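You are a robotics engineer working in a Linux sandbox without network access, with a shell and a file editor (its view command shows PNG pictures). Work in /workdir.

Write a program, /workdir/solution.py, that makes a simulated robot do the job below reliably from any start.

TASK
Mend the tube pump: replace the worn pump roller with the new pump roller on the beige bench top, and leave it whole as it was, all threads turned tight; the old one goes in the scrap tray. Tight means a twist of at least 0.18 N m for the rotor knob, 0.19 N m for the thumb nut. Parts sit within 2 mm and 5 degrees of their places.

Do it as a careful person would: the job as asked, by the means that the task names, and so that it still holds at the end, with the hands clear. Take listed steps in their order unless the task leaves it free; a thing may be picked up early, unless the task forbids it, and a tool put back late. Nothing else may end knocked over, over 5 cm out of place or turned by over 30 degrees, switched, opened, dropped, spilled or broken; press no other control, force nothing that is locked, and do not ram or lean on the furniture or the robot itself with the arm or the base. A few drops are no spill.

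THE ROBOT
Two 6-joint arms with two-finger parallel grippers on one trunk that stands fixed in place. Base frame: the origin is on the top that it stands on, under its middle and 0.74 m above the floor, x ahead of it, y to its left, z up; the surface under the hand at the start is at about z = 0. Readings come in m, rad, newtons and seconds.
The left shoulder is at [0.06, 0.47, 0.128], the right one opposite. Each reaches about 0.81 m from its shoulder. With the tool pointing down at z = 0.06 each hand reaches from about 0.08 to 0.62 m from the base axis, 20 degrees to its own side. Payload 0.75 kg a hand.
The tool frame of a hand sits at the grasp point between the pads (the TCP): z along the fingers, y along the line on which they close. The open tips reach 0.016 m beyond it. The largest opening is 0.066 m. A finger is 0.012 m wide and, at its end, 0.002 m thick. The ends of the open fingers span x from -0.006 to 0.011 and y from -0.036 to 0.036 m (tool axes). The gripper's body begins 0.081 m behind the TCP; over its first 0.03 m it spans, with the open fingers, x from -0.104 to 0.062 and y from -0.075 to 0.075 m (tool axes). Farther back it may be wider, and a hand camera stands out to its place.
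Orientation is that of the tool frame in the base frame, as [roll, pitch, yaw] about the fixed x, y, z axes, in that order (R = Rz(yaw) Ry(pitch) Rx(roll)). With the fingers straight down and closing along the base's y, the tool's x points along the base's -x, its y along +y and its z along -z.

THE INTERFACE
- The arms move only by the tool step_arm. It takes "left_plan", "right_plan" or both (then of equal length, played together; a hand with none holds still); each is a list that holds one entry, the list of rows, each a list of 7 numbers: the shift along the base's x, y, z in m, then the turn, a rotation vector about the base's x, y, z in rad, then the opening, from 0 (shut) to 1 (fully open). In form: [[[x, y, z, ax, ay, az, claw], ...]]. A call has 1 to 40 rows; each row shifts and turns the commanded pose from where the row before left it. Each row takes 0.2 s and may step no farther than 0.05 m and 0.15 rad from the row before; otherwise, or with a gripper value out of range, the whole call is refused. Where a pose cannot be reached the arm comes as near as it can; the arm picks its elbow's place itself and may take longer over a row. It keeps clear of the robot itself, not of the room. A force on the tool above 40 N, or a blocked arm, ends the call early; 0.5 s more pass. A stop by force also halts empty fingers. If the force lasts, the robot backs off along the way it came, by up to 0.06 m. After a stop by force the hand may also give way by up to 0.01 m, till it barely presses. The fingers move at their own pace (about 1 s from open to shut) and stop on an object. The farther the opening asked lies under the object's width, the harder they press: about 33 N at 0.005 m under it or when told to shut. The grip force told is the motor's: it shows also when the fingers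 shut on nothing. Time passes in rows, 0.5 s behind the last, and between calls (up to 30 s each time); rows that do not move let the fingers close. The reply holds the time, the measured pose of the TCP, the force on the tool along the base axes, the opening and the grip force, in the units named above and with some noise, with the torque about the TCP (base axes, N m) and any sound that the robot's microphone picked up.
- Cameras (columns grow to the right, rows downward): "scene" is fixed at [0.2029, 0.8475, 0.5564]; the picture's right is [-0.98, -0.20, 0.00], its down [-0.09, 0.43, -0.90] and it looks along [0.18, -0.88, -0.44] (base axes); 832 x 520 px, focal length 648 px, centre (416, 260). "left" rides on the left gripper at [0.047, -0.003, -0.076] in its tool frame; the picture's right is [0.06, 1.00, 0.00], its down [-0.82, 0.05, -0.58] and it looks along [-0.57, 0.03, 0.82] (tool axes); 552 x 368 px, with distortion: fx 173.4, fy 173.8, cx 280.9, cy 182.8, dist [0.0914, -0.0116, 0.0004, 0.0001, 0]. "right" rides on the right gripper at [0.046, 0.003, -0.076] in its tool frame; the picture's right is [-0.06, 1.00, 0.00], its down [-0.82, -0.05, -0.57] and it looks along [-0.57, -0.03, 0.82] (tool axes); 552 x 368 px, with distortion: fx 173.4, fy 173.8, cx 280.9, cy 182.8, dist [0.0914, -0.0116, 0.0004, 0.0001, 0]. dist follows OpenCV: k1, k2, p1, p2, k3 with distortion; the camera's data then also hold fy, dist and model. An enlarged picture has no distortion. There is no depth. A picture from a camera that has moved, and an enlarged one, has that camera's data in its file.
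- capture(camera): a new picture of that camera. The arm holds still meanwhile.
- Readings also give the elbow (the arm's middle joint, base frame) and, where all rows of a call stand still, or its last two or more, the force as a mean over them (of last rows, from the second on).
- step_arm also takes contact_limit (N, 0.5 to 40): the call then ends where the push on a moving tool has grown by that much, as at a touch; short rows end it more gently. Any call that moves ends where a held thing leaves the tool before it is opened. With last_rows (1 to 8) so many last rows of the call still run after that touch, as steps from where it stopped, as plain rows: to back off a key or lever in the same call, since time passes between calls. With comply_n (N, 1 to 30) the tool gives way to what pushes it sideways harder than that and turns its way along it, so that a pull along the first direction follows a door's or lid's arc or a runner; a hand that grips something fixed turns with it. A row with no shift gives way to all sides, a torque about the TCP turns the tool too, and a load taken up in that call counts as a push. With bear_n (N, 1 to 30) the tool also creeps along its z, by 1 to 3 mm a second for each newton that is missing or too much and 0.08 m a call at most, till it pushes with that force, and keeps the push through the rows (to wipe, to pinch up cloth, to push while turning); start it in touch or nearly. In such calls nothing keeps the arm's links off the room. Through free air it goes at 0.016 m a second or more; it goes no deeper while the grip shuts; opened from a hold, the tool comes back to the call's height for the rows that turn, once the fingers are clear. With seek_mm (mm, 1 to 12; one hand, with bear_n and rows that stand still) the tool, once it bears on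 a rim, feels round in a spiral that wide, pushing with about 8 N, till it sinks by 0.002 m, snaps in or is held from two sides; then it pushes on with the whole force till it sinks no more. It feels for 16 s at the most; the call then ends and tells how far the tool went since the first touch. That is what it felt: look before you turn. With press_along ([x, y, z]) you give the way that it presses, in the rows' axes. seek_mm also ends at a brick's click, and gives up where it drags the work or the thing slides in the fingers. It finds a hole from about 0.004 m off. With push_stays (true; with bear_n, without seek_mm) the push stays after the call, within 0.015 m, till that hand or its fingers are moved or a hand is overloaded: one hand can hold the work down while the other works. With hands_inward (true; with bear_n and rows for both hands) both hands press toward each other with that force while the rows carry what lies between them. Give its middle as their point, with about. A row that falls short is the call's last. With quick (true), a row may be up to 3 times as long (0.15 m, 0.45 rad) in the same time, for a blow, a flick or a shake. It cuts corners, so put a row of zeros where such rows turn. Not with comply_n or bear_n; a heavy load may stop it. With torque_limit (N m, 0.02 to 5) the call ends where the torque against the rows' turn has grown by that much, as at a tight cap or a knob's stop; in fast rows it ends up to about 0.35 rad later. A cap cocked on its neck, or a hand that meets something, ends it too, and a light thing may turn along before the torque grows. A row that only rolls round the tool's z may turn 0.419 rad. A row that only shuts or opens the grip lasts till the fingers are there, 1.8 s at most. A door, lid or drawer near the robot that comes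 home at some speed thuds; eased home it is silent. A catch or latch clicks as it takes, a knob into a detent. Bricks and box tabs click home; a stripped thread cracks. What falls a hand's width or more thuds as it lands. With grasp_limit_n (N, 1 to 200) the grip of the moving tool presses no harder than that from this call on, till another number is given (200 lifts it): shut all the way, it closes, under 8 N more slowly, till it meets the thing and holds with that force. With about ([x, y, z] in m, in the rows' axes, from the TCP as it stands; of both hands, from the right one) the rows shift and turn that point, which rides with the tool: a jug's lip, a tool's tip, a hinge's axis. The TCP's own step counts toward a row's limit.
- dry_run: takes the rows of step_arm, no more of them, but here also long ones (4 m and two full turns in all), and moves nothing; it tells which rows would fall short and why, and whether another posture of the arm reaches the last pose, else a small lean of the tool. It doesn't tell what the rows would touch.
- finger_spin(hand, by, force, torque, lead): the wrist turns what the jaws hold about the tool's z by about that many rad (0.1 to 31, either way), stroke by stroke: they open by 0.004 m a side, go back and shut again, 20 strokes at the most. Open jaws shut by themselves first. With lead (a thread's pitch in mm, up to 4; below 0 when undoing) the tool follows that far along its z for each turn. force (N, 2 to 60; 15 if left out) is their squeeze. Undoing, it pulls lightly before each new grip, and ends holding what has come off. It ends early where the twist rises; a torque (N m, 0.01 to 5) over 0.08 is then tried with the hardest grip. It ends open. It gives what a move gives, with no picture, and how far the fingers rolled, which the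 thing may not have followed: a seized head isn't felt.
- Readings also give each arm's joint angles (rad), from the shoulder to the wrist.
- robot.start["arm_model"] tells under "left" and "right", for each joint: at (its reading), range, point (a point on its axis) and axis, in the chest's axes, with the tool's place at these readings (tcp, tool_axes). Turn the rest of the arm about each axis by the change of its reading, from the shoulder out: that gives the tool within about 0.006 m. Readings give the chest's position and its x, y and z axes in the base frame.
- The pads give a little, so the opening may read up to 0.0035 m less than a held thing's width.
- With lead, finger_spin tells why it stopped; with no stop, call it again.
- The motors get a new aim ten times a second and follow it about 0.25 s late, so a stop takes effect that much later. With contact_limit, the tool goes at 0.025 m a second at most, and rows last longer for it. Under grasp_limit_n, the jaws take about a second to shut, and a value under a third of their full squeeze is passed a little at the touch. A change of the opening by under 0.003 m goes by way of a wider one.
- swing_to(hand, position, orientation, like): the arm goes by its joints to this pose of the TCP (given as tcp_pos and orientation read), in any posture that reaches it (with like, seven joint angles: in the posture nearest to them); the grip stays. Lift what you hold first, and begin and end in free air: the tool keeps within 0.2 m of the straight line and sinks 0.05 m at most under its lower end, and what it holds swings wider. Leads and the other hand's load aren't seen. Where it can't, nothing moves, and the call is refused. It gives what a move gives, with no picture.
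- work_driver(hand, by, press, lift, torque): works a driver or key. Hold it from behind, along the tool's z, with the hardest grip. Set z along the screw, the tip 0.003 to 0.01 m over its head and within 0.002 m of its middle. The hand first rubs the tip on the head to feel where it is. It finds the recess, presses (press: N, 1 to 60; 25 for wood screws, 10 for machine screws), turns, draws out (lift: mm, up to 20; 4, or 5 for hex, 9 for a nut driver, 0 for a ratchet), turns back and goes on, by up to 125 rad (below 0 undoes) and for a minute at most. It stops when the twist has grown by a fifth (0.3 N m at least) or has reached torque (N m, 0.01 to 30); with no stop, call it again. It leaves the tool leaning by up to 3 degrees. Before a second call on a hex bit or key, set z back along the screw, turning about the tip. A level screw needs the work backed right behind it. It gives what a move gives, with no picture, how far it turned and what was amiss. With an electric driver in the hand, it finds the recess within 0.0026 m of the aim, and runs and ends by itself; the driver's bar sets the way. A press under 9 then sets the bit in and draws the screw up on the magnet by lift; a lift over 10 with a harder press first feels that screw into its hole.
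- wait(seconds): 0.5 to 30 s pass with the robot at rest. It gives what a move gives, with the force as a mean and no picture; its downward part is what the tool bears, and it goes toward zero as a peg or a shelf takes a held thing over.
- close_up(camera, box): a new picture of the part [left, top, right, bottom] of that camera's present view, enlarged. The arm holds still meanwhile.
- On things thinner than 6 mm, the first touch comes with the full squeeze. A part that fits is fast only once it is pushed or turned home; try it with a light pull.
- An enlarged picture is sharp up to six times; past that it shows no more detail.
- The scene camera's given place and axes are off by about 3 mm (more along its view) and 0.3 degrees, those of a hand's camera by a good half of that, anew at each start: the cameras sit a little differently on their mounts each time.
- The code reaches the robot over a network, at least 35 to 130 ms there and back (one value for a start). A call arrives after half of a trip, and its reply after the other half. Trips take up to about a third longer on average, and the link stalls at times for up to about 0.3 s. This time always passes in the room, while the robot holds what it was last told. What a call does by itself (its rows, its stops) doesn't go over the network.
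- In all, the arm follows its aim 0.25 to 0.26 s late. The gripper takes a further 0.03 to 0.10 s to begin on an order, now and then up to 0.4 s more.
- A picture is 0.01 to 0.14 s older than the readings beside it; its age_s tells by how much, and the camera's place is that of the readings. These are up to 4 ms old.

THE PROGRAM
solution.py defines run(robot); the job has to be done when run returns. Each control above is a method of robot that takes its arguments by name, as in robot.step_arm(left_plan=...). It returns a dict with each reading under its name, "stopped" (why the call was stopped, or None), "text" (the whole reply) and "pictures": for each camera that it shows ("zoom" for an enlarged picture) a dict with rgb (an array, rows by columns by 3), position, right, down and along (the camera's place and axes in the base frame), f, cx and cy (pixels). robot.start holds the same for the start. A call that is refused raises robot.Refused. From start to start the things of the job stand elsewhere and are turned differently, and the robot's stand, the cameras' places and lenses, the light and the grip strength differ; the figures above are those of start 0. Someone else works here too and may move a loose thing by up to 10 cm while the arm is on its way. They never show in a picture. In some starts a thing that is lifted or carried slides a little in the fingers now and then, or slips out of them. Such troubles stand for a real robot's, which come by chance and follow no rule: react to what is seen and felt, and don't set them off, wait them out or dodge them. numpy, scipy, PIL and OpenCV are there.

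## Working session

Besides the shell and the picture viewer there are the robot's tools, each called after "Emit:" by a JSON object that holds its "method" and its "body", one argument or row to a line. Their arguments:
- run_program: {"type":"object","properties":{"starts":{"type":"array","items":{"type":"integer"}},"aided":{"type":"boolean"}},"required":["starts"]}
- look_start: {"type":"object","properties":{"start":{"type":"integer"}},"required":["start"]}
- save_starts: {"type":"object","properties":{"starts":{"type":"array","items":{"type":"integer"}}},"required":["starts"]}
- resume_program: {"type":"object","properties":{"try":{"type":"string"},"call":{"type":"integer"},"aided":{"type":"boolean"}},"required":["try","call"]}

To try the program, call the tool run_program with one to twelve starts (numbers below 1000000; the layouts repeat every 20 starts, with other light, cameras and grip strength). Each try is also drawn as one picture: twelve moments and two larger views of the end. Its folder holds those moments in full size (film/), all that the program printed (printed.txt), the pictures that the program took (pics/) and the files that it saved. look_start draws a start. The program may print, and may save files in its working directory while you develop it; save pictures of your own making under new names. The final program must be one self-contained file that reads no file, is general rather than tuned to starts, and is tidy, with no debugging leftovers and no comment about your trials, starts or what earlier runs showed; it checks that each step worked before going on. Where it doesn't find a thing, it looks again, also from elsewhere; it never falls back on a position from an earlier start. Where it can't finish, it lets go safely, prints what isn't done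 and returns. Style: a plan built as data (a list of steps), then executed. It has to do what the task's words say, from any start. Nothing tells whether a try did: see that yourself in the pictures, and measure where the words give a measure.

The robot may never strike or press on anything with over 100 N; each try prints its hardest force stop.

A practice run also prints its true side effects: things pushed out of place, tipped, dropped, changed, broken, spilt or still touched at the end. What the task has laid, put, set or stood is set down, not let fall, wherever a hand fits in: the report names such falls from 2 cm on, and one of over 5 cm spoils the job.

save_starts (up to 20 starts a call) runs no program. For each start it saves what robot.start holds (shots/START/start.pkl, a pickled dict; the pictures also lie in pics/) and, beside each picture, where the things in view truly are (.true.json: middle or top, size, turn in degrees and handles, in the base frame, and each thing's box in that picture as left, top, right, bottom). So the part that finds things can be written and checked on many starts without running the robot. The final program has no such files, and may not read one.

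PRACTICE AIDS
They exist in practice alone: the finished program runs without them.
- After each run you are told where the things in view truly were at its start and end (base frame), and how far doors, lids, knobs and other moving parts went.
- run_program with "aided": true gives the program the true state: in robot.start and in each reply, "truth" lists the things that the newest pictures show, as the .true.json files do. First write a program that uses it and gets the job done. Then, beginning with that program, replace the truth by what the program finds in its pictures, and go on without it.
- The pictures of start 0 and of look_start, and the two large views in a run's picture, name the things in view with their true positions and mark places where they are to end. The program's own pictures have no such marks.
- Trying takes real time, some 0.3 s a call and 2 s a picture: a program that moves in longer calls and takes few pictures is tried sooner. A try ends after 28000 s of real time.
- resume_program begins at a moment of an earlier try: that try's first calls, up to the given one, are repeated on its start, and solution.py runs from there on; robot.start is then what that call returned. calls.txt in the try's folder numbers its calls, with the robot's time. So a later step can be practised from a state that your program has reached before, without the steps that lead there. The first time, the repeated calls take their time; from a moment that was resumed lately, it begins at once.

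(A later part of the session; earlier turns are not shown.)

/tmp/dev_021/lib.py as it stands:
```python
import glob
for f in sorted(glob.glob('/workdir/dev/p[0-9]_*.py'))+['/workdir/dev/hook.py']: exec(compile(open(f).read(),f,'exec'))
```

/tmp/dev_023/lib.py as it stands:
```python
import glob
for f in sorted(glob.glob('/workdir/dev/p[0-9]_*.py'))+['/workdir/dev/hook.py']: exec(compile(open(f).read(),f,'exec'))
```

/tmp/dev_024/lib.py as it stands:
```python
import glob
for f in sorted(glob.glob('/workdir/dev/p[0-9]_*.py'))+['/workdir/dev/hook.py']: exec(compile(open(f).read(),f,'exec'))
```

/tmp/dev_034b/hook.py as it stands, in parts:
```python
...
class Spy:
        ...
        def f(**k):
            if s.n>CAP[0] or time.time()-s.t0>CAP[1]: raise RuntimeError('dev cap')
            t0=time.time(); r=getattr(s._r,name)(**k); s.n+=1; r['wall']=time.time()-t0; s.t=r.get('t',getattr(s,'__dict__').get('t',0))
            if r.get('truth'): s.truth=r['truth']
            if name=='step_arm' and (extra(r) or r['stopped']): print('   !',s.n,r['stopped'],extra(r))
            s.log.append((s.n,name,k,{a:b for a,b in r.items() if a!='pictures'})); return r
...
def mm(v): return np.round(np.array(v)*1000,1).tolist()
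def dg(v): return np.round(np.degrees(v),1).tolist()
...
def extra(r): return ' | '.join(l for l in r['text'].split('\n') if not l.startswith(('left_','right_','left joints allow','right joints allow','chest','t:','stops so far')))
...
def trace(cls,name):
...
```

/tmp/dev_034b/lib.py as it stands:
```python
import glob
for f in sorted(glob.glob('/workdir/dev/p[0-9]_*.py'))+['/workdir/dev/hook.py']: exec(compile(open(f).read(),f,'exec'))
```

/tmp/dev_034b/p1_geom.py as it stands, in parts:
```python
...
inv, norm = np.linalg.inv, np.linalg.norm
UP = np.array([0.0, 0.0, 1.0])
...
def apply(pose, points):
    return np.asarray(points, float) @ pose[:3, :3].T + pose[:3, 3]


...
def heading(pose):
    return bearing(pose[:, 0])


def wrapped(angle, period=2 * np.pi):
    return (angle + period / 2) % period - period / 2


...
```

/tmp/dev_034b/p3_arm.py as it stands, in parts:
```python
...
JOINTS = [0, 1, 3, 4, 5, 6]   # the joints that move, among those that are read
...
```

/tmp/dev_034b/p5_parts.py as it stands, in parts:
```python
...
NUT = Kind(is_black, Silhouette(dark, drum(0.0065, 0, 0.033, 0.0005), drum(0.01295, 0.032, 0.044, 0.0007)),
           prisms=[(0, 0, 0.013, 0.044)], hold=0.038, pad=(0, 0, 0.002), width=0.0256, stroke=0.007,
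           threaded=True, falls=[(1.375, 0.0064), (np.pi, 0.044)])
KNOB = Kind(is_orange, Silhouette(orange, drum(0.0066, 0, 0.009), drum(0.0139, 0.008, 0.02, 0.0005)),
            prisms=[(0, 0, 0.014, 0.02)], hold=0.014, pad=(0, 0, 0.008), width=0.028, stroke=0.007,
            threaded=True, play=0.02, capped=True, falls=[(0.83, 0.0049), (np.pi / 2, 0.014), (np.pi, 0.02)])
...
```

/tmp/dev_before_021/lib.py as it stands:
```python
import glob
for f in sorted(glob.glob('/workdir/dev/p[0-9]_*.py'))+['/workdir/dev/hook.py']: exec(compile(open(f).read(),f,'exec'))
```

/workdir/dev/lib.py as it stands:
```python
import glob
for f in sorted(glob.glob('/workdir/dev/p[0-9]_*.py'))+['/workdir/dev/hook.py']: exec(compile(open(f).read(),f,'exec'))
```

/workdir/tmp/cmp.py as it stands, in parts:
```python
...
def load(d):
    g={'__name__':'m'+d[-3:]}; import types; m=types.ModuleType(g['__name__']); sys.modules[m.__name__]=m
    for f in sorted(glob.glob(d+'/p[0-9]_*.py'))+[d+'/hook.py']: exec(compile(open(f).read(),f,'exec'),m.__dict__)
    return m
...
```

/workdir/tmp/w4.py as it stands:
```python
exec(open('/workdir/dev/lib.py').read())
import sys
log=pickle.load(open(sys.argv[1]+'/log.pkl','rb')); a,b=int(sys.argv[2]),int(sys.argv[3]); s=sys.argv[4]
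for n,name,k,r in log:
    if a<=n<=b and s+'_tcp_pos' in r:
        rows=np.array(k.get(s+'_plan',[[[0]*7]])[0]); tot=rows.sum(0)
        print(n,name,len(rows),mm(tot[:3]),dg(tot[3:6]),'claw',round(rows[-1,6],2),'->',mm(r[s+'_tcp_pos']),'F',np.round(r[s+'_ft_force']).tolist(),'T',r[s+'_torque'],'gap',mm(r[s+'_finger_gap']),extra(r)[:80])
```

```bash
cd /workdir; sed -n 660,704p runs/034_start347/trace.txt | cut -c1-200; python3 tmp/w4.py runs/034_start347 976 1014 right | cut -c1-200
```

```text
    turn left 0.05 True turns 0.01 twist 0.27 at [1.4, 1.0, 5.9] F[-3.0, 2.0, 4.0] gap 24.0
    turn left 0.05 True turns 0.00 twist 0.39 at [1.4, 0.9, 5.9] F[-3.0, 4.0, 3.0] gap 24.0
    turn left 0.05 True turns -0.00 twist 0.36 at [1.4, 0.8, 5.9] F[-3.0, 1.0, 3.0] gap 24.0
[948-964 t1178] nip_up(left left nut) True F[-3.0, 1.0, 3.0] gap 24.0
      v139 fit_pump 0.77/189 moved [-0.2, -0.1, 0.6] [-0.0, 0.0, 0.0]
      v139 is_home 0.91/73 moved [-0.2, 0.0, -0.1] [0.0, 0.0, -0.0]
[966-967 t1181] is_home(left left nut) True F[-2.0, 2.0, -2.0] gap 37.0
STATE tighten_left_nut call 967
===== put_on right nut
[967-967 t1181] best_grip(right nut) 0.5097 right [0.0, 0.0, 40.0] tilt [0.0, 0.0] yaw 135.0
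[967-967 t1181] best_grip(right nut) 0.5097 right [0.0, 0.0, 40.0] tilt [0.0, 0.0] yaw 135.0
      v140 fit_resting 0.93/84 moved [1.0, 1.1, -0.7] [0.0, 0.0, -0.0]
[969-970 t1190] sight(right right nut) True F[0.0, -1.0, 0.0] gap 45.6
      v141 fit_resting 0.88/91 moved [-0.8, -1.2, -0.8] [0.2, -0.1, 0.0]
[971-972 t1192] sight(right right nut) True F[-0.0, 0.0, 1.0] gap 45.6
      v142 fit_held 0.94/76 moved [0.3, 0.5, 0.1] [0.3, -0.0, -0.0]
      v142 fit_held 0.94/76 moved [0.0, -0.0, -0.1] [0.1, -0.0, -0.0]
[967-982 t1201] pick(right nut) right
      v143 fit_pump 0.66/148 moved [-2.8, 1.6, -3.9] [-0.0, -0.0, 0.6]
      v144 fit_held 0.17/15 moved [-1.9, 2.3, 1.4] [2.7, 2.2, -0.0]
      v144 fit_held 0.44/41 moved [-2.4, 1.6, -9.2] [5.1, 6.3, 0.0]
      v144 fit_held 0.26/19 moved [0.5, 0.5, -8.3] [0.1, -0.7, 0.4]
      v144 fit_held 0.64/54 moved [-0.2, -0.8, -6.0] [-1.7, -0.5, 0.0]
      v144 fit_held 0.14/10 moved [0.6, -0.4, -9.2] [-0.6, -1.0, 0.0]
      v144 fit_held 0.52/49 moved [4.5, -5.4, -10.9] [-0.9, -0.3, 0.0]
      v144 fit_held 0.64/54 moved [0.0, -0.2, -0.3] [0.0, 0.2, 0.0]
      v145 fit_pump 0.53/148 moved [0.5, 0.1, 4.0] [0.1, 0.2, -0.4]
      v146 fit_held 0.59/51 moved [0.3, 0.1, -0.4] [0.7, -0.0, -0.0]
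      v146 fit_held 0.82/69 moved [-1.1, 1.4, 4.7] [-3.1, -3.2, 0.0]
      v146 fit_held 0.83/70 moved [-3.7, 4.0, 5.3] [0.9, 0.7, 0.0]
      v146 fit_held 0.83/69 moved [1.6, -1.3, 4.5] [-7.1, -7.2, 0.0]
      v146 fit_held 0.65/48 moved [-3.2, 3.3, 5.7] [-0.2, -0.2, 0.0]
      v146 fit_held 0.46/46 moved [-0.3, -0.3, 4.4] [-5.7, -4.3, -0.1]
      v146 fit_held 0.84/71 moved [-0.0, 0.1, 0.4] [-0.3, -0.2, -0.0]
[997-1004 t1221] lower(right right nut) 0.0046 F[2.0, 2.0, 6.0] gap 22.5
[990-1004 t1221] touch_down(right right nut) 0.0046 F[2.0, 2.0, 6.0] gap 22.5
    turn right 5.69 True turns 6.10 twist 0.03 at [14.4, -1.2, 4.3] F[-4.0, -12.0, 2.0] gap 22.6
[1006-1010 t1229] comes_up(right) False F[-3.0, -9.0, 4.0] gap 22.6
[982-1010 t1229] insert(right right nut)  F[-3.0, -9.0, 4.0] gap 22.6
      v147 fit_pump 0.03/8 moved [-0.0, 1.2, -2.8] [-0.0, -0.0, -0.1]
[1013-1014 t1232] is_home(right right nut) RAISED Trouble the pump is not where it was F[-2.0, -5.0, -2.0] gap 36.4
Trouble: the pump is not where it was
[1014-1016 t1236] free_hands() 
===== look_round
[1016-1044 t1278] look_round() 
976 step_arm 1 [0.4, -0.9, 0.0] [-0.3, -0.1, 0.1] claw 0.69 -> [240.9, -92.1, 40.0] F [-0.0, -1.0, 0.0] T [0.03, 0.02, 0.01] gap 45.6 
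977 step_arm 1 [-1.0, 0.4, 0.0] [0.1, 0.3, 0.3] claw 0.69 -> [239.1, -93.0, 38.8] F [-1.0, -2.0, 0.0] T [0.09, -0.04, 0.01] gap 45.6 
978 step_arm 1 [0.8, 1.3, -0.0] [0.4, -0.2, -0.2] claw 0.69 -> [239.0, -92.0, 38.9] F [0.0, -0.0, 1.0] T [-0.09, 0.03, 0.01] gap 45.6 
979 step_arm 1 [0.9, 0.3, -0.0] [0.1, -0.3, -0.2] claw 0.69 -> [239.7, -92.1, 38.8] F [-1.0, -1.0, 1.0] T [-0.06, 0.03, -0.02] gap 45.6 
980 step_arm 1 [0.0, 0.0, 0.0] [0.0, 0.0, 0.0] claw 0.0 -> [240.3, -90.4, 38.6] F [-0.0, -0.0, 3.0] T [0.02, -0.01, 0.0] gap 22.6 
981 step_arm 4 [0.1, -0.0, 20.4] [-0.0, -0.0, -0.1] claw 0.0 -> [238.2, -95.0, 47.5] F [-0.0, -0.0, -2.0] T [0.08, -0.02, 0.0] gap 22.6 
983 step_arm 12 [79.0, 98.6, 168.7] [3.9, -1.4, -27.3] claw 0.0 -> [320.8, 9.7, 223.5] F [-2.0, -3.0, -1.0] T [0.1, -0.02, -0.03] gap 22.6 
984 step_arm 9 [0.0, 0.0, 0.0] [-14.3, -17.9, 191.1] claw 0.0 -> [321.1, 12.1, 213.9] F [2.0, 4.0, 0.0] T [-0.08, 0.01, -0.02] gap 22.6 
987 step_arm 2 [-5.3, -8.7, -28.0] [-3.0, 5.1, 0.6] claw 0.0 -> [315.5, 2.5, 183.7] F [1.0, 2.0, 0.0] T [0.06, -0.03, 0.02] gap 22.6 
988 step_arm 1 [0.2, 0.9, -7.2] [0.3, -0.1, -0.1] claw 0.0 -> [315.5, 3.1, 175.3] F [3.0, 5.0, 1.0] T [-0.06, 0.03, 0.0] gap 22.6 
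991 step_arm 1 [-2.6, -1.3, -7.3] [1.0, -2.0, -0.5] claw 0.0 -> [315.2, 0.8, 169.3] F [3.0, 5.0, 0.0] T [-0.04, 0.04, -0.01] gap 22.6 
992 step_arm 1 [-1.9, 0.6, -3.0] [0.2, 0.5, -0.1] claw 0.0 -> [314.0, 0.8, 166.4] F [3.0, 6.0, 2.0] T [-0.08, 0.02, 0.02] gap 22.6 
993 step_arm 1 [-0.8, 0.5, 0.0] [0.1, 0.2, -0.1] claw 0.0 -> [311.9, 1.0, 166.1] F [1.0, -0.0, -1.0] T [0.06, -0.05, -0.03] gap 22.6 
994 step_arm 1 [1.2, 0.3, -0.0] [0.1, -0.4, -0.1] claw 0.0 -> [311.9, 1.2, 166.4] F [1.0, 3.0, 0.0] T [-0.1, 0.04, 0.02] gap 22.6 
995 step_arm 1 [1.2, 0.1, -0.0] [0.0, -0.3, 0.3] claw 0.0 -> [313.1, 0.7, 166.7] F [2.0, 2.0, -0.0] T [-0.09, 0.0, 0.0] gap 22.6 
996 step_arm 1 [-0.0, 0.6, -0.0] [0.2, 0.0, 0.1] claw 0.0 -> [314.1, 2.2, 169.2] F [3.0, 4.0, 0.0] T [-0.04, 0.03, -0.02] gap 22.6 
997 step_arm 1 [-1.0, -1.0, -2.9] [-0.3, 0.3, 0.1] claw 0.0 -> [313.2, 2.2, 166.0] F [3.0, 3.0, -0.0] T [-0.05, 0.0, 0.01] gap 22.6 
998 step_arm 1 [-0.1, -0.9, -2.0] [-0.3, 0.0, -0.2] claw 0.0 -> [312.9, 1.5, 161.3] F [3.0, 5.0, 1.0] T [-0.07, 0.02, 0.01] gap 22.6 
999 step_arm 1 [0.2, -0.2, -2.0] [-0.1, -0.1, -0.2] claw 0.0 -> [312.9, 0.8, 161.5] F [0.0, 2.0, 0.0] T [0.05, 0.02, 0.02] gap 22.5 
1000 step_arm 1 [-0.0, 0.6, -2.0] [0.2, 0.0, 0.3] claw 0.0 -> [312.6, 0.2, 157.7] F [-2.0, -4.0, 1.0] T [0.32, 0.14, 0.01] gap 22.6 
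1001 step_arm 1 [0.0, 0.0, -2.0] [0.0, 0.0, 0.0] claw 0.0 -> [312.6, -0.0, 157.6] F [2.0, 4.0, 2.0] T [-0.2, 0.08, -0.01] gap 22.5 
1002 step_arm 1 [0.0, 0.0, -2.0] [0.0, 0.0, 0.0] claw 0.0 -> [312.6, -0.0, 157.6] F [1.0, 0.0, -1.0] T [-0.11, 0.04, 0.03] gap 22.5 
1003 step_arm 1 [0.0, 0.0, -2.0] [0.0, 0.0, 0.0] claw 0.0 -> [312.8, 0.3, 157.6] F [2.0, 2.0, 2.0] T [-0.12, 0.07, -0.02] gap 22.5 
1004 step_arm 1 [0.0, 0.0, -2.0] [0.0, 0.0, 0.0] claw 0.0 -> [312.8, 0.3, 157.6] F [2.0, 2.0, 6.0] T [-0.21, 0.09, -0.02] gap 22.5 
1005 step_arm 1 [0.0, 0.0, 0.0] [0.0, 0.0, 0.0] claw 0.0 -> [312.8, 0.3, 157.5] F [3.0, 3.0, 3.0] T [-0.09, 0.0, -0.03] gap 22.8 
1006 step_arm 14 [0.0, 0.0, -0.9] [4.7, 21.7, -325.3] claw 0.0 -> [317.3, -8.5, 156.1] F [-4.0, -12.0, 2.0] T [-0.06, 0.03, 0.03] gap 22.6 
1007 step_arm 1 [0.0, 0.0, 2.0] [0.0, 0.0, 0.0] claw 0.0 -> [317.3, -8.2, 156.3] F [-6.0, -13.0, -5.0] T [-0.08, -0.1, 0.03] gap 22.6 
1008 step_arm 1 [0.0, 0.0, 2.0] [0.0, 0.0, 0.0] claw 0.0 -> [317.3, -8.1, 156.4] F [-5.0, -10.0, -5.0] T [-0.06, -0.08, 0.04] gap 22.6 
1009 step_arm 1 [0.0, 0.0, 2.0] [0.0, 0.0, 0.0] claw 0.0 -> [317.3, -7.6, 157.4] F [-5.0, -11.0, -7.0] T [-0.07, -0.12, 0.01] gap 22.6 
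1010 step_arm 1 [0.0, 0.0, -6.0] [0.0, 0.0, 0.0] claw 0.0 -> [317.3, -7.3, 155.4] F [-3.0, -9.0, 4.0] T [-0.09, 0.05, 0.03] gap 22.6 
1011 step_arm 1 [0.0, 0.0, 4.0] [0.0, 0.0, 0.0] claw 0.0 -> [317.4, -7.3, 155.1] F [-5.0, -10.0, -4.0] T [-0.01, -0.05, -0.02] gap 22.5 
1012 step_arm 1 [0.0, 0.0, 0.0] [0.0, 0.0, 0.0] claw 0.55 -> [312.5, -0.1, 155.8] F [0.0, 1.0, 0.0] T [-0.07, 0.03, 0.04] gap 36.4 
1013 step_arm 5 [-0.2, 0.3, 45.8] [-0.0, -0.1, 0.2] claw 0.55 -> [310.4, 1.6, 209.3] F [-2.0, -5.0, -2.0] T [0.03, -0.02, 0.05] gap 36.4 
```

```bash
cd /workdir; sed -n 108,130p runs/034_start349/trace.txt | cut -c1-200; python3 tmp/w4.py runs/034_start349 172 200 right | cut -c1-200
```

```text
    turn right -0.05 True turns 0.10 twist -0.02 at [0.1, -0.3, 3.2] F[1.0, 2.0, -4.0] gap 24.6
    turn right -0.05 True turns 0.11 twist -0.02 at [-0.0, -0.3, 3.3] F[2.0, 3.0, -0.0] gap 24.6
    turn right -0.05 True turns 0.12 twist -0.04 at [-0.1, -0.6, 3.3] F[2.0, 3.0, 0.0] gap 24.5
    turn right -0.05 True turns 0.13 twist -0.03 at [-0.1, -0.6, 3.3] F[1.0, 2.0, 0.0] gap 24.5
    turn right -0.05 True turns 0.13 twist -0.03 at [-0.0, -0.7, 3.3] F[0.0, 3.0, -1.0] gap 24.5
    turn right -0.05 True turns 0.14 twist -0.05 at [-0.0, -0.8, 3.4] F[2.0, 3.0, -0.0] gap 24.5
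    turn right -0.05 True turns 0.15 twist -0.02 at [0.0, -0.8, 3.4] F[-0.0, 2.0, 0.0] gap 24.5
    turn right -0.05 True turns 0.16 twist -0.02 at [0.0, -0.9, 3.4] F[1.0, 2.0, -0.0] gap 24.5
    turn right -0.05 True turns 0.17 twist -0.03 at [0.1, -1.0, 3.4] F[1.0, 3.0, -1.0] gap 24.5
    turn right -0.05 True turns 0.17 twist -0.03 at [0.1, -1.0, 3.4] F[1.0, 2.0, -1.0] gap 24.5
LOOSE was right nut [-0.04, 0.05, 0.09, 0.05, 0.08, 0.08, 0.07, 0.04, 0.02, 0.06, 0.03, 0.01, 0.03, 0.02, 0.02, 0.04, 0.03, 0.03, 0.05, 0.02, 0.02, 0.03, 0.03]
      v34 fit_pump 0.53/120 moved [0.6, -0.2, -1.5] [0.1, 0.1, -0.4]
    turn right -5.69 True turns 1.08 twist -0.04 at [1.2, 0.7, 3.5] F[2.0, 3.0, -6.0] gap 24.4
      v35 fit_pump 0.52/152 moved [0.8, 1.1, 0.4] [-0.1, 0.0, -0.4]
    turn right -5.69 True turns 1.98 twist -0.05 at [-0.5, 0.1, 6.1] F[1.0, 2.0, -0.0] gap 24.8
      v36 fit_pump 0.52/150 moved [-0.0, -0.1, -0.3] [-0.1, -0.0, -0.0]
    turn right -5.70 True turns 2.89 twist -0.02 at [2.4, -1.7, 3.0] F[-0.0, -0.0, 2.0] gap 23.6
      v37 fit_pump 0.55/168 moved [1.7, 0.5, -0.3] [-0.0, -0.0, -1.0]
[175-199 t261] unscrew(right right nut) RAISED Trouble the hand has strayed from the right nut F[0.0, 2.0, -2.0] gap 36.3
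[136-199 t261] pick(right nut) RAISED Trouble the hand has strayed from the right nut
Trouble: the hand has strayed from the right nut
[199-201 t265] free_hands() 
===== look_round
172 step_arm 1 [0.0, 0.0, 0.0] [-0.0, -0.3, 2.9] claw 0.0 -> [313.6, 8.1, 155.7] F [-0.0, 2.0, 0.0] T [0.08, -0.01, -0.02] gap 24.5 
173 step_arm 1 [0.0, 0.0, 0.0] [-0.0, -0.3, 2.9] claw 0.0 -> [313.5, 8.1, 155.7] F [1.0, 2.0, -0.0] T [0.09, -0.02, -0.02] gap 24.5 
174 step_arm 1 [0.0, 0.0, 0.0] [-0.0, -0.3, 2.9] claw 0.0 -> [313.4, 8.0, 155.7] F [1.0, 3.0, -1.0] T [0.03, -0.02, -0.03] gap 24.5 
175 step_arm 1 [0.0, 0.0, 0.0] [-0.0, -0.3, 2.9] claw 0.0 -> [313.4, 8.0, 155.7] F [1.0, 2.0, -1.0] T [0.05, 0.03, -0.03] gap 24.5 
176 step_arm 1 [0.0, 0.0, 0.0] [0.0, 0.0, 0.0] claw 0.55 -> [313.6, 7.9, 155.9] F [2.0, 4.0, 1.0] T [-0.02, 0.04, 0.01] gap 36.4 
178 step_arm 10 [0.0, 0.0, 0.0] [3.6, 22.4, -224.9] claw 0.55 -> [315.1, 7.5, 159.0] F [0.0, 0.0, -1.0] T [0.05, -0.03, 0.01] gap 36.4 
179 step_arm 1 [-1.3, -0.1, -4.2] [-0.0, 0.4, 0.0] claw 0.55 -> [315.1, 8.2, 155.7] F [3.0, 5.0, 2.0] T [-0.06, 0.01, 0.03] gap 36.4 
180 step_arm 1 [-1.2, -0.8, 0.0] [-0.2, 0.4, 0.1] claw 0.55 -> [313.1, 7.6, 153.4] F [2.0, 6.0, 1.0] T [-0.02, -0.01, -0.03] gap 36.4 
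181 step_arm 1 [0.0, 0.0, 0.0] [0.0, 0.0, 0.0] claw 0.0 -> [314.3, 7.0, 153.4] F [2.0, 2.0, -2.0] T [0.06, -0.36, -0.02] gap 24.4 
182 step_arm 14 [0.0, 0.0, 0.9] [-1.0, -30.9, 324.7] claw 0.0 -> [314.5, 6.2, 154.3] F [2.0, 3.0, -6.0] T [0.13, 0.0, -0.04] gap 24.4 
183 step_arm 1 [0.0, 0.0, 0.0] [0.0, 0.0, 0.0] claw 0.55 -> [313.3, 6.4, 154.4] F [1.0, 3.0, 0.0] T [0.04, 0.01, -0.01] gap 36.3 
185 step_arm 14 [0.0, 0.0, 0.0] [1.0, 30.9, -324.7] claw 0.55 -> [311.8, 6.9, 155.3] F [2.0, 4.0, 1.0] T [-0.02, 0.01, -0.01] gap 36.3 
186 step_arm 1 [2.9, -0.3, 0.0] [-0.1, -0.8, -0.0] claw 0.55 -> [313.7, 6.7, 155.4] F [2.0, 4.0, 1.0] T [-0.05, 0.06, -0.04] gap 36.3 
187 step_arm 1 [1.0, -0.1, -0.0] [-0.0, -0.3, 0.2] claw 0.55 -> [314.8, 6.2, 155.7] F [1.0, 1.0, -0.0] T [-0.02, 0.05, 0.0] gap 36.3 
188 step_arm 1 [0.0, 0.0, 0.0] [0.0, 0.0, 0.0] claw 0.0 -> [314.3, 7.4, 155.7] F [2.0, 2.0, 0.0] T [-0.03, -0.03, -0.06] gap 24.9 
189 step_arm 14 [0.0, 0.0, 0.9] [-7.1, -30.2, 324.6] claw 0.0 -> [314.8, 7.0, 157.2] F [1.0, 2.0, -0.0] T [0.11, 0.12, -0.04] gap 24.8 
190 step_arm 1 [0.0, 0.0, 0.0] [0.0, 0.0, 0.0] claw 0.55 -> [314.8, 6.9, 157.4] F [2.0, 2.0, -0.0] T [0.02, -0.01, 0.0] gap 36.4 
192 step_arm 14 [0.0, 0.0, 0.0] [7.1, 30.3, -325.1] claw 0.55 -> [315.6, 7.4, 159.7] F [2.0, 4.0, 2.0] T [-0.03, 0.06, -0.01] gap 36.4 
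193 step_arm 1 [-1.0, -0.8, -3.4] [-0.2, 0.3, 0.0] claw 0.55 -> [314.8, 6.1, 150.8] F [4.0, 6.0, 1.0] T [-0.03, 0.02, 0.01] gap 36.4 
194 step_arm 1 [0.0, 0.0, 0.0] [0.0, 0.0, 0.0] claw 0.0 -> [314.0, 4.9, 152.8] F [1.0, 2.0, 1.0] T [-0.08, 0.09, -0.03] gap 23.6 
195 step_arm 14 [0.0, 0.0, 0.9] [-5.4, -29.0, 325.0] claw 0.0 -> [312.8, 4.3, 153.7] F [-0.0, -0.0, 2.0] T [-0.12, 0.06, -0.02] gap 23.6 
196 step_arm 1 [0.0, 0.0, 0.0] [0.0, 0.0, 0.0] claw 0.55 -> [307.8, 7.2, 153.7] F [-2.0, -2.0, -7.0] T [0.09, 0.1, 0.01] gap 36.3 
198 step_arm 1 [6.3, -2.2, -0.0] [0.5, 0.3, 0.0] claw 0.55 -> [308.0, 7.0, 154.1] F [-5.0, -6.0, -12.0] T [0.16, 0.11, -0.02] gap 36.2 
199 step_arm 1 [-6.2, 2.1, 0.4] [0.0, 0.0, 0.0] claw 0.55 -> [308.5, 8.0, 154.2] F [0.0, 2.0, -2.0] T [0.0, 0.12, -0.03] gap 36.3 
200 step_arm 12 [0.1, -0.6, 168.7] [17.6, -9.5, 0.1] claw 0.55 -> [316.0, 7.0, 332.1] F [-2.0, -3.0, -2.0] T [0.02, -0.04, -0.01] gap 36.3 
```

```bash
cd /workdir; cat > tmp/w5.py <<'E'
exec(open('/workdir/dev/lib.py').read())
import sys
log=pickle.load(open(sys.argv[1]+'/log.pkl','rb')); a,b=int(sys.argv[2]),int(sys.argv[3]); s=sys.argv[4]
for n,name,k,r in log:
    if a<=n<=b and s+'_tcp_pos' in r and name!='close_up':
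        rows=np.array(k.get(s+'_plan',[[[0]*7]])[0]); tot=rows.sum(0)
        z=Rotation.from_euler('xyz',r[s+'_orientation']).as_matrix()[:,2]
        ax=tot[3:6]/max(norm(tot[3:6]),1e-9); ax=-ax*np.sign(ax[2])
        print(n,name,len(rows),mm(tot[:3]),dg(tot[3:6]),'axis',dg(ax[:2]) if norm(tot[3:6])>1 else '','->',mm(r[s+'_tcp_pos']),'z',dg(z[:2]),'q',np.round(np.array(r[s+'_joint angles'])[JOINTS],2).tolist(),extra(r)[:120], {a:b for a,b in k.items() if a in('position','orientation')})
E
python3 tmp/w5.py runs/034_start347 960 1012 right | cut -c1-260; ls runs/034_start347; grep -n "^98[0-6]\|efus" runs/034_start347/calls.txt | head
```

```text
960 step_arm 1 [0, 0, 0] [0.0, 0.0, 0.0] axis  -> [150.7, -343.1, 330.1] z [0.7, 2.2] q [0.93, -0.62, 1.77, 0.01, 1.96, 0.92]  {}
961 step_arm 1 [0, 0, 0] [0.0, 0.0, 0.0] axis  -> [150.7, -343.1, 330.1] z [0.7, 2.2] q [0.93, -0.62, 1.77, 0.01, 1.96, 0.92]  {}
962 step_arm 1 [0, 0, 0] [0.0, 0.0, 0.0] axis  -> [150.7, -343.1, 330.1] z [0.7, 2.2] q [0.93, -0.62, 1.77, 0.01, 1.96, 0.92]  {}
963 step_arm 1 [0, 0, 0] [0.0, 0.0, 0.0] axis  -> [150.7, -343.1, 330.1] z [0.7, 2.2] q [0.93, -0.62, 1.77, 0.01, 1.96, 0.92]  {}
964 step_arm 1 [0, 0, 0] [0.0, 0.0, 0.0] axis  -> [150.7, -343.1, 330.1] z [0.7, 2.2] q [0.93, -0.62, 1.77, 0.01, 1.96, 0.92]  {}
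965 step_arm 1 [0, 0, 0] [0.0, 0.0, 0.0] axis  -> [150.7, -343.1, 330.1] z [0.7, 2.2] q [0.93, -0.62, 1.77, 0.01, 1.96, 0.92]  {}
966 step_arm 1 [0, 0, 0] [0.0, 0.0, 0.0] axis  -> [150.7, -343.1, 330.1] z [0.7, 2.2] q [0.93, -0.62, 1.77, 0.01, 1.96, 0.92]  {}
968 step_arm 1 [0, 0, 0] [0.0, 0.0, 0.0] axis  -> [150.7, -343.1, 330.1] z [0.7, 2.2] q [0.93, -0.62, 1.77, 0.01, 1.96, 0.92]  {}
969 step_arm 12 [88.6, 251.7, -136.6] [-0.7, -1.3, 59.0] axis [0.6, 1.2] -> [238.4, -96.5, 188.8] z [-0.9, 1.2] q [1.11, 0.18, 1.47, 0.02, 1.48, 0.07]  {}
971 step_arm 4 [2.1, 6.2, -111.4] [0.6, -0.9, -0.3] axis  -> [241.5, -87.8, 83.1] z [0.1, 2.4] q [1.12, 0.28, 1.7, 0.02, 1.13, 0.07]  {}
973 step_arm 1 [-1.6, -4.2, -18.8] [-0.6, 0.1, -0.1] axis  -> [240.5, -91.2, 64.3] z [0.3, 1.7] q [1.12, 0.3, 1.73, 0.01, 1.08, 0.08]  {}
974 step_arm 3 [-0.8, -0.7, -21.9] [0.1, 0.2, -0.0] axis  -> [238.4, -91.7, 41.3] z [0.0, 1.8] q [1.12, 0.33, 1.77, 0.01, 1.01, 0.08]  {}
975 step_arm 1 [1.5, 0.0, -0.0] [0.0, -0.4, -0.1] axis  -> [239.5, -90.8, 40.6] z [0.4, 2.0] q [1.12, 0.33, 1.77, 0.01, 1.0, 0.08]  {}
976 step_arm 1 [0.4, -0.9, 0.0] [-0.3, -0.1, 0.1] axis  -> [240.9, -92.1, 40.0] z [0.8, 1.7] q [1.12, 0.33, 1.77, 0.0, 1.0, 0.09]  {}
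977 step_arm 1 [-1.0, 0.4, 0.0] [0.1, 0.3, 0.3] axis  -> [239.1, -93.0, 38.8] z [0.3, 1.4] q [1.12, 0.34, 1.77, 0.01, 1.01, 0.08]  {}
978 step_arm 1 [0.8, 1.3, -0.0] [0.4, -0.2, -0.2] axis  -> [239.0, -92.0, 38.9] z [0.3, 1.7] q [1.12, 0.34, 1.77, 0.01, 1.01, 0.08]  {}
979 step_arm 1 [0.9, 0.3, -0.0] [0.1, -0.3, -0.2] axis  -> [239.7, -92.1, 38.8] z [0.4, 1.7] q [1.12, 0.34, 1.77, 0.01, 1.0, 0.08]  {}
980 step_arm 1 [0.0, 0.0, 0.0] [0.0, 0.0, 0.0] axis  -> [240.3, -90.4, 38.6] z [0.8, 2.0] q [1.13, 0.34, 1.77, 0.0, 1.0, 0.09]  {}
981 step_arm 4 [0.1, -0.0, 20.4] [-0.0, -0.0, -0.1] axis  -> [238.2, -95.0, 47.5] z [-0.0, 0.4] q [1.13, 0.32, 1.75, 0.0, 1.06, 0.09]  {}
983 step_arm 12 [79.0, 98.6, 168.7] [3.9, -1.4, -27.3] axis  -> [320.8, 9.7, 223.5] z [3.9, 4.3] q [1.08, 0.77, 0.39, -0.02, 1.88, 0.51]  {}
984 step_arm 9 [0.0, 0.0, 0.0] [-14.3, -17.9, 191.1] axis [4.2, 5.3] -> [321.1, 12.1, 213.9] z [3.1, 3.7] q [1.08, 0.78, 0.39, -0.02, 1.88, -2.84]  {}
987 step_arm 2 [-5.3, -8.7, -28.0] [-3.0, 5.1, 0.6] axis  -> [315.5, 2.5, 183.7] z [-2.0, 0.4] q [1.06, 0.76, 0.55, 0.04, 1.85, -2.85]  {}
988 step_arm 1 [0.2, 0.9, -7.2] [0.3, -0.1, -0.1] axis  -> [315.5, 3.1, 175.3] z [-2.2, 0.2] q [1.06, 0.75, 0.59, 0.04, 1.82, -2.85]  {}
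991 step_arm 1 [-2.6, -1.3, -7.3] [1.0, -2.0, -0.5] axis  -> [315.2, 0.8, 169.3] z [-0.3, 1.6] q [1.07, 0.68, 0.75, 0.02, 1.7, -2.85]  {}
992 step_arm 1 [-1.9, 0.6, -3.0] [0.2, 0.5, -0.1] axis  -> [314.0, 0.8, 166.4] z [-0.4, 1.9] q [1.07, 0.67, 0.77, 0.02, 1.68, -2.84]  {}
993 step_arm 1 [-0.8, 0.5, 0.0] [0.1, 0.2, -0.1] axis  -> [311.9, 1.0, 166.1] z [-0.9, 1.9] q [1.07, 0.67, 0.78, 0.03, 1.68, -2.84]  {}
994 step_arm 1 [1.2, 0.3, -0.0] [0.1, -0.4, -0.1] axis  -> [311.9, 1.2, 166.4] z [-0.9, 2.1] q [1.07, 0.67, 0.77, 0.03, 1.68, -2.84]  {}
995 step_arm 1 [1.2, 0.1, -0.0] [0.0, -0.3, 0.3] axis  -> [313.1, 0.7, 166.7] z [-0.5, 1.9] q [1.07, 0.67, 0.77, 0.02, 1.68, -2.84]  {}
996 step_arm 1 [-0.0, 0.6, -0.0] [0.2, 0.0, 0.1] axis  -> [314.1, 2.2, 169.2] z [-0.2, 2.4] q [1.07, 0.67, 0.77, 0.02, 1.67, -2.84]  {}
997 step_arm 1 [-1.0, -1.0, -2.9] [-0.3, 0.3, 0.1] axis  -> [313.2, 2.2, 166.0] z [-0.4, 2.2] q [1.07, 0.66, 0.78, 0.02, 1.67, -2.85]  {}
998 step_arm 1 [-0.1, -0.9, -2.0] [-0.3, 0.0, -0.2] axis  -> [312.9, 1.5, 161.3] z [-0.6, 2.0] q [1.07, 0.66, 0.8, 0.02, 1.66, -2.85]  {}
999 step_arm 1 [0.2, -0.2, -2.0] [-0.1, -0.1, -0.2] axis  -> [312.9, 0.8, 161.5] z [-0.3, 1.7] q [1.07, 0.66, 0.8, 0.02, 1.66, -2.84]  {}
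1000 step_arm 1 [-0.0, 0.6, -2.0] [0.2, 0.0, 0.3] axis  -> [312.6, 0.2, 157.7] z [-0.4, 1.6] q [1.07, 0.66, 0.82, 0.02, 1.65, -2.84]  {}
1001 step_arm 1 [0.0, 0.0, -2.0] [0.0, 0.0, 0.0] axis  -> [312.6, -0.0, 157.6] z [-0.2, 1.8] q [1.07, 0.65, 0.83, 0.02, 1.64, -2.84]  {}
1002 step_arm 1 [0.0, 0.0, -2.0] [0.0, 0.0, 0.0] axis  -> [312.6, -0.0, 157.6] z [-0.2, 1.9] q [1.07, 0.65, 0.83, 0.02, 1.63, -2.84]  {}
1003 step_arm 1 [0.0, 0.0, -2.0] [0.0, 0.0, 0.0] axis  -> [312.8, 0.3, 157.6] z [-0.0, 2.0] q [1.07, 0.65, 0.83, 0.02, 1.63, -2.84]  {}
1004 step_arm 1 [0.0, 0.0, -2.0] [0.0, 0.0, 0.0] axis  -> [312.8, 0.3, 157.6] z [-0.1, 2.2] q [1.07, 0.65, 0.84, 0.02, 1.62, -2.84]  {}
1005 step_arm 1 [0.0, 0.0, 0.0] [0.0, 0.0, 0.0] axis  -> [312.8, 0.3, 157.5] z [0.1, 2.5] q [1.07, 0.64, 0.85, 0.02, 1.61, -2.84]  {}
1006 step_arm 14 [0.0, 0.0, -0.9] [4.7, 21.7, -325.3] axis [0.8, 3.8] -> [317.3, -8.5, 156.1] z [-0.3, 1.1] q [1.06, 0.64, 0.86, 0.01, 1.63, 2.84]  {}
1007 step_arm 1 [0.0, 0.0, 2.0] [0.0, 0.0, 0.0] axis  -> [317.3, -8.2, 156.3] z [-0.4, 1.0] q [1.06, 0.64, 0.86, 0.01, 1.63, 2.84]  {}
1008 step_arm 1 [0.0, 0.0, 2.0] [0.0, 0.0, 0.0] axis  -> [317.3, -8.1, 156.4] z [-0.4, 1.0] q [1.06, 0.64, 0.86, 0.01, 1.63, 2.85]  {}
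1009 step_arm 1 [0.0, 0.0, 2.0] [0.0, 0.0, 0.0] axis  -> [317.3, -7.6, 157.4] z [-0.4, 0.9] q [1.06, 0.65, 0.84, 0.01, 1.64, 2.85]  {}
1010 step_arm 1 [0.0, 0.0, -6.0] [0.0, 0.0, 0.0] axis  -> [317.3, -7.3, 155.4] z [-0.4, 0.9] q [1.06, 0.65, 0.84, 0.01, 1.64, 2.85]  {}
1011 step_arm 1 [0.0, 0.0, 4.0] [0.0, 0.0, 0.0] axis  -> [317.4, -7.3, 155.1] z [-0.4, 0.9] q [1.06, 0.65, 0.85, 0.01, 1.64, 2.85]  {}
1012 step_arm 1 [0.0, 0.0, 0.0] [0.0, 0.0, 0.0] axis  -> [312.5, -0.1, 155.8] z [-0.1, 2.0] q [1.07, 0.65, 0.85, 0.02, 1.62, 2.85]  {}
calls.txt
film.png
log.pkl
printed.txt
solution.py
state_look_round_.pkl
state_put_on_disc.pkl
state_put_on_guard.pkl
state_put_on_knob.pkl
state_put_on_left_nut.pkl
state_put_on_new_roller.pkl
state_put_on_right_nut.pkl
state_scrap_worn_roller.pkl
state_take_off_disc.pkl
state_take_off_guard.pkl
state_take_off_knob.pkl
state_take_off_left_nut.pkl
state_take_off_right_nut.pkl
state_tighten_knob.pkl
state_tighten_left_nut.pkl
state_tighten_right_nut.pkl
trace.txt
views.pkl
980:980 1199.7 s step_arm
981:981 1201.1 s step_arm
982:982 1201.2 s close_up
983:983 1204.8 s step_arm
984:984 1207.1 s step_arm
985:985 1207.2 s close_up
986:986 1207.3 s close_up
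```

```bash
cd /workdir; cat > tmp/z1.py <<'E'
exec(open('/workdir/dev/lib.py').read())
import glob,sys
for run in sorted(sum((glob.glob(f'runs/{p}_start*') for p in sys.argv[1:]),[])):
    vs=pickle.load(open(run+'/views.pkl','rb')); L=open(run+'/trace.txt').read().split('\n')
    step={}; cur=''
    for l in L:
        if l.startswith('====='): cur=l[6:]
        m=re.match(r'\s+v(\d+) fit_pump (\S+)/(\d+)',l)
        if m and int(m[3])>70: step[int(m[1])]=cur
    P=[(i,v['side'],f[2]) for i,v in enumerate(vs) for f in v.get('fits',[]) if f[0]=='fit_pump' and i in step]
    if not P: continue
    by={}
    for (i,s,a),(j,t,b) in zip(P,P[1:]):
        d=by.setdefault(step[j],np.zeros(3)); d+=np.r_[(b-a)[:2,3]*1000,np.degrees(wrapped(heading(b)-heading(a)))]
    tot=sum(by.values())
    print(run[5:],'total',np.round(norm(tot[:2])),np.round(tot[2]),{k:(round(norm(d[:2])),round(d[2])) for k,d in by.items() if norm(d[:2])>6 or abs(d[2])>2.5})
E
python3 tmp/z1.py 026 033 034
python3 - <<'E'
exec(open('/workdir/dev/lib.py').read())
vs=pickle.load(open('/workdir/runs/034_start347/views.pkl','rb'))
for i in (142,144,146):
    for who,g,p in vs[i]['fits'][-1:]:
        h=inv(vs[i]['tool'])@p; print(i,who,'foot',mm(h[:3,3]),'head',mm(apply(h,UP*.038)),'axis',dg(h[:2,2]))
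E
```

```text
026_start100 total 3.0 1.0 {}
026_start101 total 1.0 2.0 {}
026_start102 total 2.0 1.0 {}
026_start103 total 2.0 -2.0 {}
026_start104 total 2.0 -1.0 {}
026_start105 total 2.0 -2.0 {}
026_start106 total 1.0 -1.0 {}
026_start107 total 3.0 -3.0 {}
026_start108 total 2.0 -0.0 {}
026_start109 total 2.0 -0.0 {}
026_start110 total 4.0 2.0 {'take_off left nut': (3, 3)}
026_start111 total 1.0 -0.0 {}
033_start312 total 5.0 -1.0 {'scrap worn roller': (7, 0)}
033_start313 total 2.0 1.0 {}
033_start314 total 2.0 -1.0 {}
033_start315 total 1.0 1.0 {}
033_start316 total 2.0 0.0 {}
033_start317 total 3.0 0.0 {}
033_start318 total 1.0 -1.0 {}
033_start319 total 1.0 -0.0 {}
033_start321 total 1.0 -1.0 {}
033_start325 total 3.0 1.0 {}
033_start326 total 0.0 -0.0 {}
033_start330 total 2.0 -1.0 {}
034_start340 total 2.0 -0.0 {}
034_start341 total 2.0 -2.0 {}
034_start343 total 1.0 1.0 {}
034_start344 total 1.0 -0.0 {}
034_start345 total 7.0 -1.0 {'take_off left nut': (4, 3), 'take_off right nut': (3, -3)}
034_start346 total 14.0 9.0 {'take_off disc': (15, 11)}
034_start347 total 19.0 -16.0 {'put_on right nut': (17, -15)}
034_start348 total 5.0 2.0 {}
034_start349 total 3.0 -3.0 {}
034_start350 total 14.0 10.0 {'take_off left nut': (3, 3), 'take_off knob': (8, 6)}
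034_start358 total 3.0 -2.0 {}
142 fit_held foot [1.7, 0.9, 38.2] head [1.2, 0.4, 0.2] axis [-0.8, -0.7]
144 fit_held foot [5.5, 0.2, 44.2] head [2.1, 0.4, 6.4] axis [-5.1, 0.3]
146 fit_held foot [6.8, 0.4, 39.1] head [6.6, 0.6, 1.1] axis [-0.4, 0.2]
```

```bash
cd /workdir; cat > tmp/z2.py <<'E'
exec(open('/workdir/dev/lib.py').read())
import glob,sys
R=[]
for run in sorted(sum((glob.glob(f'runs/{p}_start*') for p in sys.argv[1:]),[])):
    vs=pickle.load(open(run+'/views.pkl','rb')); L=open(run+'/trace.txt').read().split('\n')
    cur=''; last=None
    for l in L:
        if l.startswith('====='): cur=l[6:]
        m=re.match(r'\s+v(\d+) fit_held (\S+)/(\d+)',l)
        if m: last=(int(m[1]),float(m[2]))
        if 'touch_down' in l and ('nut' in l or 'knob' in l):
            v=vs[last[0]]; h=inv(v['tool'])@v['fits'][-1][2]; k=KNOB if 'knob' in l else NUT
            R.append((run[5:],cur,last[1],mm(h[:2,3]),mm(apply(h,UP*k.hold)),dg(h[:2,2]),round(v['gap']*1000,1)))
for k in ('nut','knob'):
    Q=sorted([r for r in R if k in r[1]],key=lambda r:-norm(r[3])); print(k,len(Q),'foot',np.percentile([norm(r[3]) for r in Q],[50,75,90]).round(1),'head',np.percentile([norm(r[4][:2]) for r in Q],[50,75,90]).round(1),'gap',np.percentile([r[6] for r in Q],[0,10,50,90]))
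    for r in Q[:8]: print(r)
E
python3 tmp/z2.py 026 033 034; sed -n 168,222p runs/034_start346/trace.txt | grep -v "turn .* -0.05" | cut -c1-200
```

```text
nut 73 foot [1.1 1.7 2.2] head [1.  1.6 2.2] gap [22.2 22.7 24.  24.6]
('034_start347', 'put_on right nut', 0.84, [6.8, 0.4], [6.6, 0.6, 1.1], [-0.4, 0.2], 22.6)
('034_start348', 'put_on left nut', 0.86, [-2.8, 1.2], [-3.0, 0.9, 1.4], [-0.3, -0.4], 24.2)
('026_start105', 'put_on left nut', 0.9, [-2.5, 1.4], [-4.1, 0.6, 3.9], [-2.5, -1.3], 24.5)
('034_start349', 'put_on right nut', 0.85, [2.2, 1.4], [1.4, 1.2, 0.7], [-1.1, -0.3], 22.9)
('033_start319', 'put_on left nut', 0.82, [-2.5, 0.4], [-2.7, 0.3, 3.0], [-0.3, -0.0], 24.7)
('026_start102', 'put_on right nut', 0.96, [-2.0, 1.2], [-2.5, -0.2, 0.1], [-0.8, -2.2], 22.6)
('033_start330', 'put_on left nut', 0.9, [2.3, -0.2], [1.4, -0.1, 1.8], [-1.3, 0.1], 23.9)
('034_start345', 'put_on left nut', 0.91, [-2.0, 0.8], [-1.8, 0.3, 0.8], [0.2, -0.7], 23.3)
knob 38 foot [1.2 1.6 2. ] head [1.1 1.8 2.3] gap [25.8 25.9 26.2 26.7]
('034_start346', 'put_on knob', 0.71, [-2.0, 1.1], [-2.4, 1.3, 9.3], [-1.7, 0.7], 26.0)
('026_start106', 'put_on knob', 0.66, [-2.2, -0.2], [-2.3, -0.2, 6.8], [-0.4, 0.1], 26.7)
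('033_start325', 'put_on knob', 0.68, [1.8, -0.9], [1.4, -0.8, 6.6], [-1.7, 0.5], 26.3)
('026_start106', 'put_on knob', 0.64, [-2.0, -0.0], [-2.4, -0.2, 7.0], [-1.4, -0.7], 25.9)
('026_start111', 'put_on knob', 0.65, [-1.8, 0.7], [-2.4, 0.6, 6.8], [-2.2, -0.3], 25.9)
('033_start321', 'put_on knob', 0.68, [1.9, 0.2], [1.0, 0.2, 7.8], [-3.7, -0.0], 26.0)
('034_start347', 'put_on knob', 0.63, [1.4, -1.2], [0.4, -1.2, 9.1], [-3.8, -0.0], 26.4)
('026_start109', 'put_on knob', 0.61, [1.2, -1.3], [0.6, -1.1, 8.9], [-2.3, 0.9], 26.3)
LOOSE was knob [-0.02, 0.08, 0.06, 0.09, 0.08, 0.08, 0.07, 0.05, 0.06, 0.05, 0.03, 0.05, 0.03, 0.05, 0.07, 0.05, 0.02, 0.04, 0.06, 0.06, 0.04, 0.04, 0.03]
      v51 fit_pump 0.80/269 moved [0.6, -0.2, 0.4] [0.1, -0.0, 0.0]
    turn left -5.70 True turns 1.08 twist -0.01 at [1.2, -0.6, 8.6] F[-2.0, 2.0, -0.0] gap 25.9
      v52 fit_pump 0.70/176 moved [0.4, -0.2, -0.0] [0.1, 0.2, 0.0]
    turn left -5.69 True turns 1.98 twist -0.02 at [0.2, -0.4, 5.7] F[-0.0, -0.0, 0.0] gap 26.6
      v53 fit_pump 0.70/175 moved [-0.0, 0.0, 0.1] [0.0, 0.0, 0.0]
      v54 fit_pump 0.71/178 moved [-0.0, -0.2, 0.0] [0.0, -0.0, 0.0]
    turn left -5.70 True turns 3.79 twist -0.02 at [-0.1, -0.4, 16.4] F[-1.0, 1.0, -2.0] gap 27.0
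      v55 fit_pump 0.71/179 moved [0.1, 0.2, -0.3] [0.0, 0.0, -0.0]
    turn left -5.69 True turns 4.70 twist -0.02 at [-0.1, -0.7, 15.2] F[-1.0, -0.0, -10.0] gap 26.9
      v56 fit_pump 0.72/180 moved [-0.2, 0.0, 0.2] [0.0, 0.0, 0.0]
    turn left -5.70 True turns 5.60 twist -0.07 at [0.6, -0.3, 15.6] F[-0.0, -1.0, 2.0] gap 26.9
[346-350 t464] comes_up(left) False F[2.0, -3.0, 5.0] gap 26.9
      v57 fit_pump 0.71/178 moved [-0.0, 0.2, 0.1] [0.0, 0.0, 0.0]
    turn left -5.69 True turns 6.50 twist -0.18 at [-3.2, 10.4, 19.7] F[8.0, -8.0, 4.0] gap 23.4
[357-360 t478] comes_up(left) True F[-2.0, 3.0, -1.0] gap 23.5
[308-360 t478] unscrew(left knob) [-0.9, 11.4, 27.0] tilt [2.2, -1.1] yaw 16.2 F[-2.0, 3.0, -1.0] gap 23.5
      v58 fit_held 0.00/0 moved [-0.0, 0.0, 0.0] [-0.0, -0.0, 0.0]
      v58 fit_held 0.65/61 moved [-8.9, -3.7, -2.9] [1.0, -1.4, -0.0]
      v58 fit_held 0.56/54 moved [-8.1, -3.5, -4.1] [0.6, -0.7, -0.0]
      v58 fit_held 0.36/33 moved [-7.3, -3.1, 1.5] [0.6, 0.4, -0.0]
      v58 fit_held 0.53/51 moved [-7.1, -3.2, -4.6] [-0.3, 0.1, -0.0]
      v58 fit_held 0.13/12 moved [-6.0, -3.3, 3.1] [-0.0, -0.1, 0.0]
      v58 fit_held 0.65/61 moved [-0.2, 0.1, -0.3] [0.5, -0.3, 0.0]
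[273-363 t481] pick(knob) left
[363-363 t481] parking_spot(left knob) [256.0, 176.0, 0.0] tilt [0.0, 0.0] yaw 99.5 F[0.0, -2.0, -1.0] gap 22.9
   ! 364 stopped in row 24 (left hand): the held thing left the tool; the commanded pose is now the measured one heard: thud | stopped in row 24 (left hand): the held thing left the tool; the commande
Trouble: stopped in row 24 (left hand): the held thing left the tool; the commanded pose is now the measured one
[364-367 t492] free_hands() 
===== look_round
      v71 fit_resting 1.00/52 moved [-1.5, 1.1, 0.2] [0.1, 0.0, -0.0]
[398-399 t547] sight(left left nut) True F[-1.0, 2.0, -3.0] gap 65.9
[396-399 t547] find(left nut) 
      v72 fit_resting 1.00/52 moved [3.2, -1.4, 0.3] [-0.1, 0.1, -0.0]
[401-402 t553] sight(right right nut) True F[-1.0, -2.0, -2.0] gap 66.0
[399-402 t553] find(right nut) 
      v73 fit_resting 0.99/129 moved [0.6, 3.8, -0.5] [-0.0, 0.1, 0.1]
[404-405 t559] sight(left guard) True F[-1.0, 1.0, -2.0] gap 65.9
```

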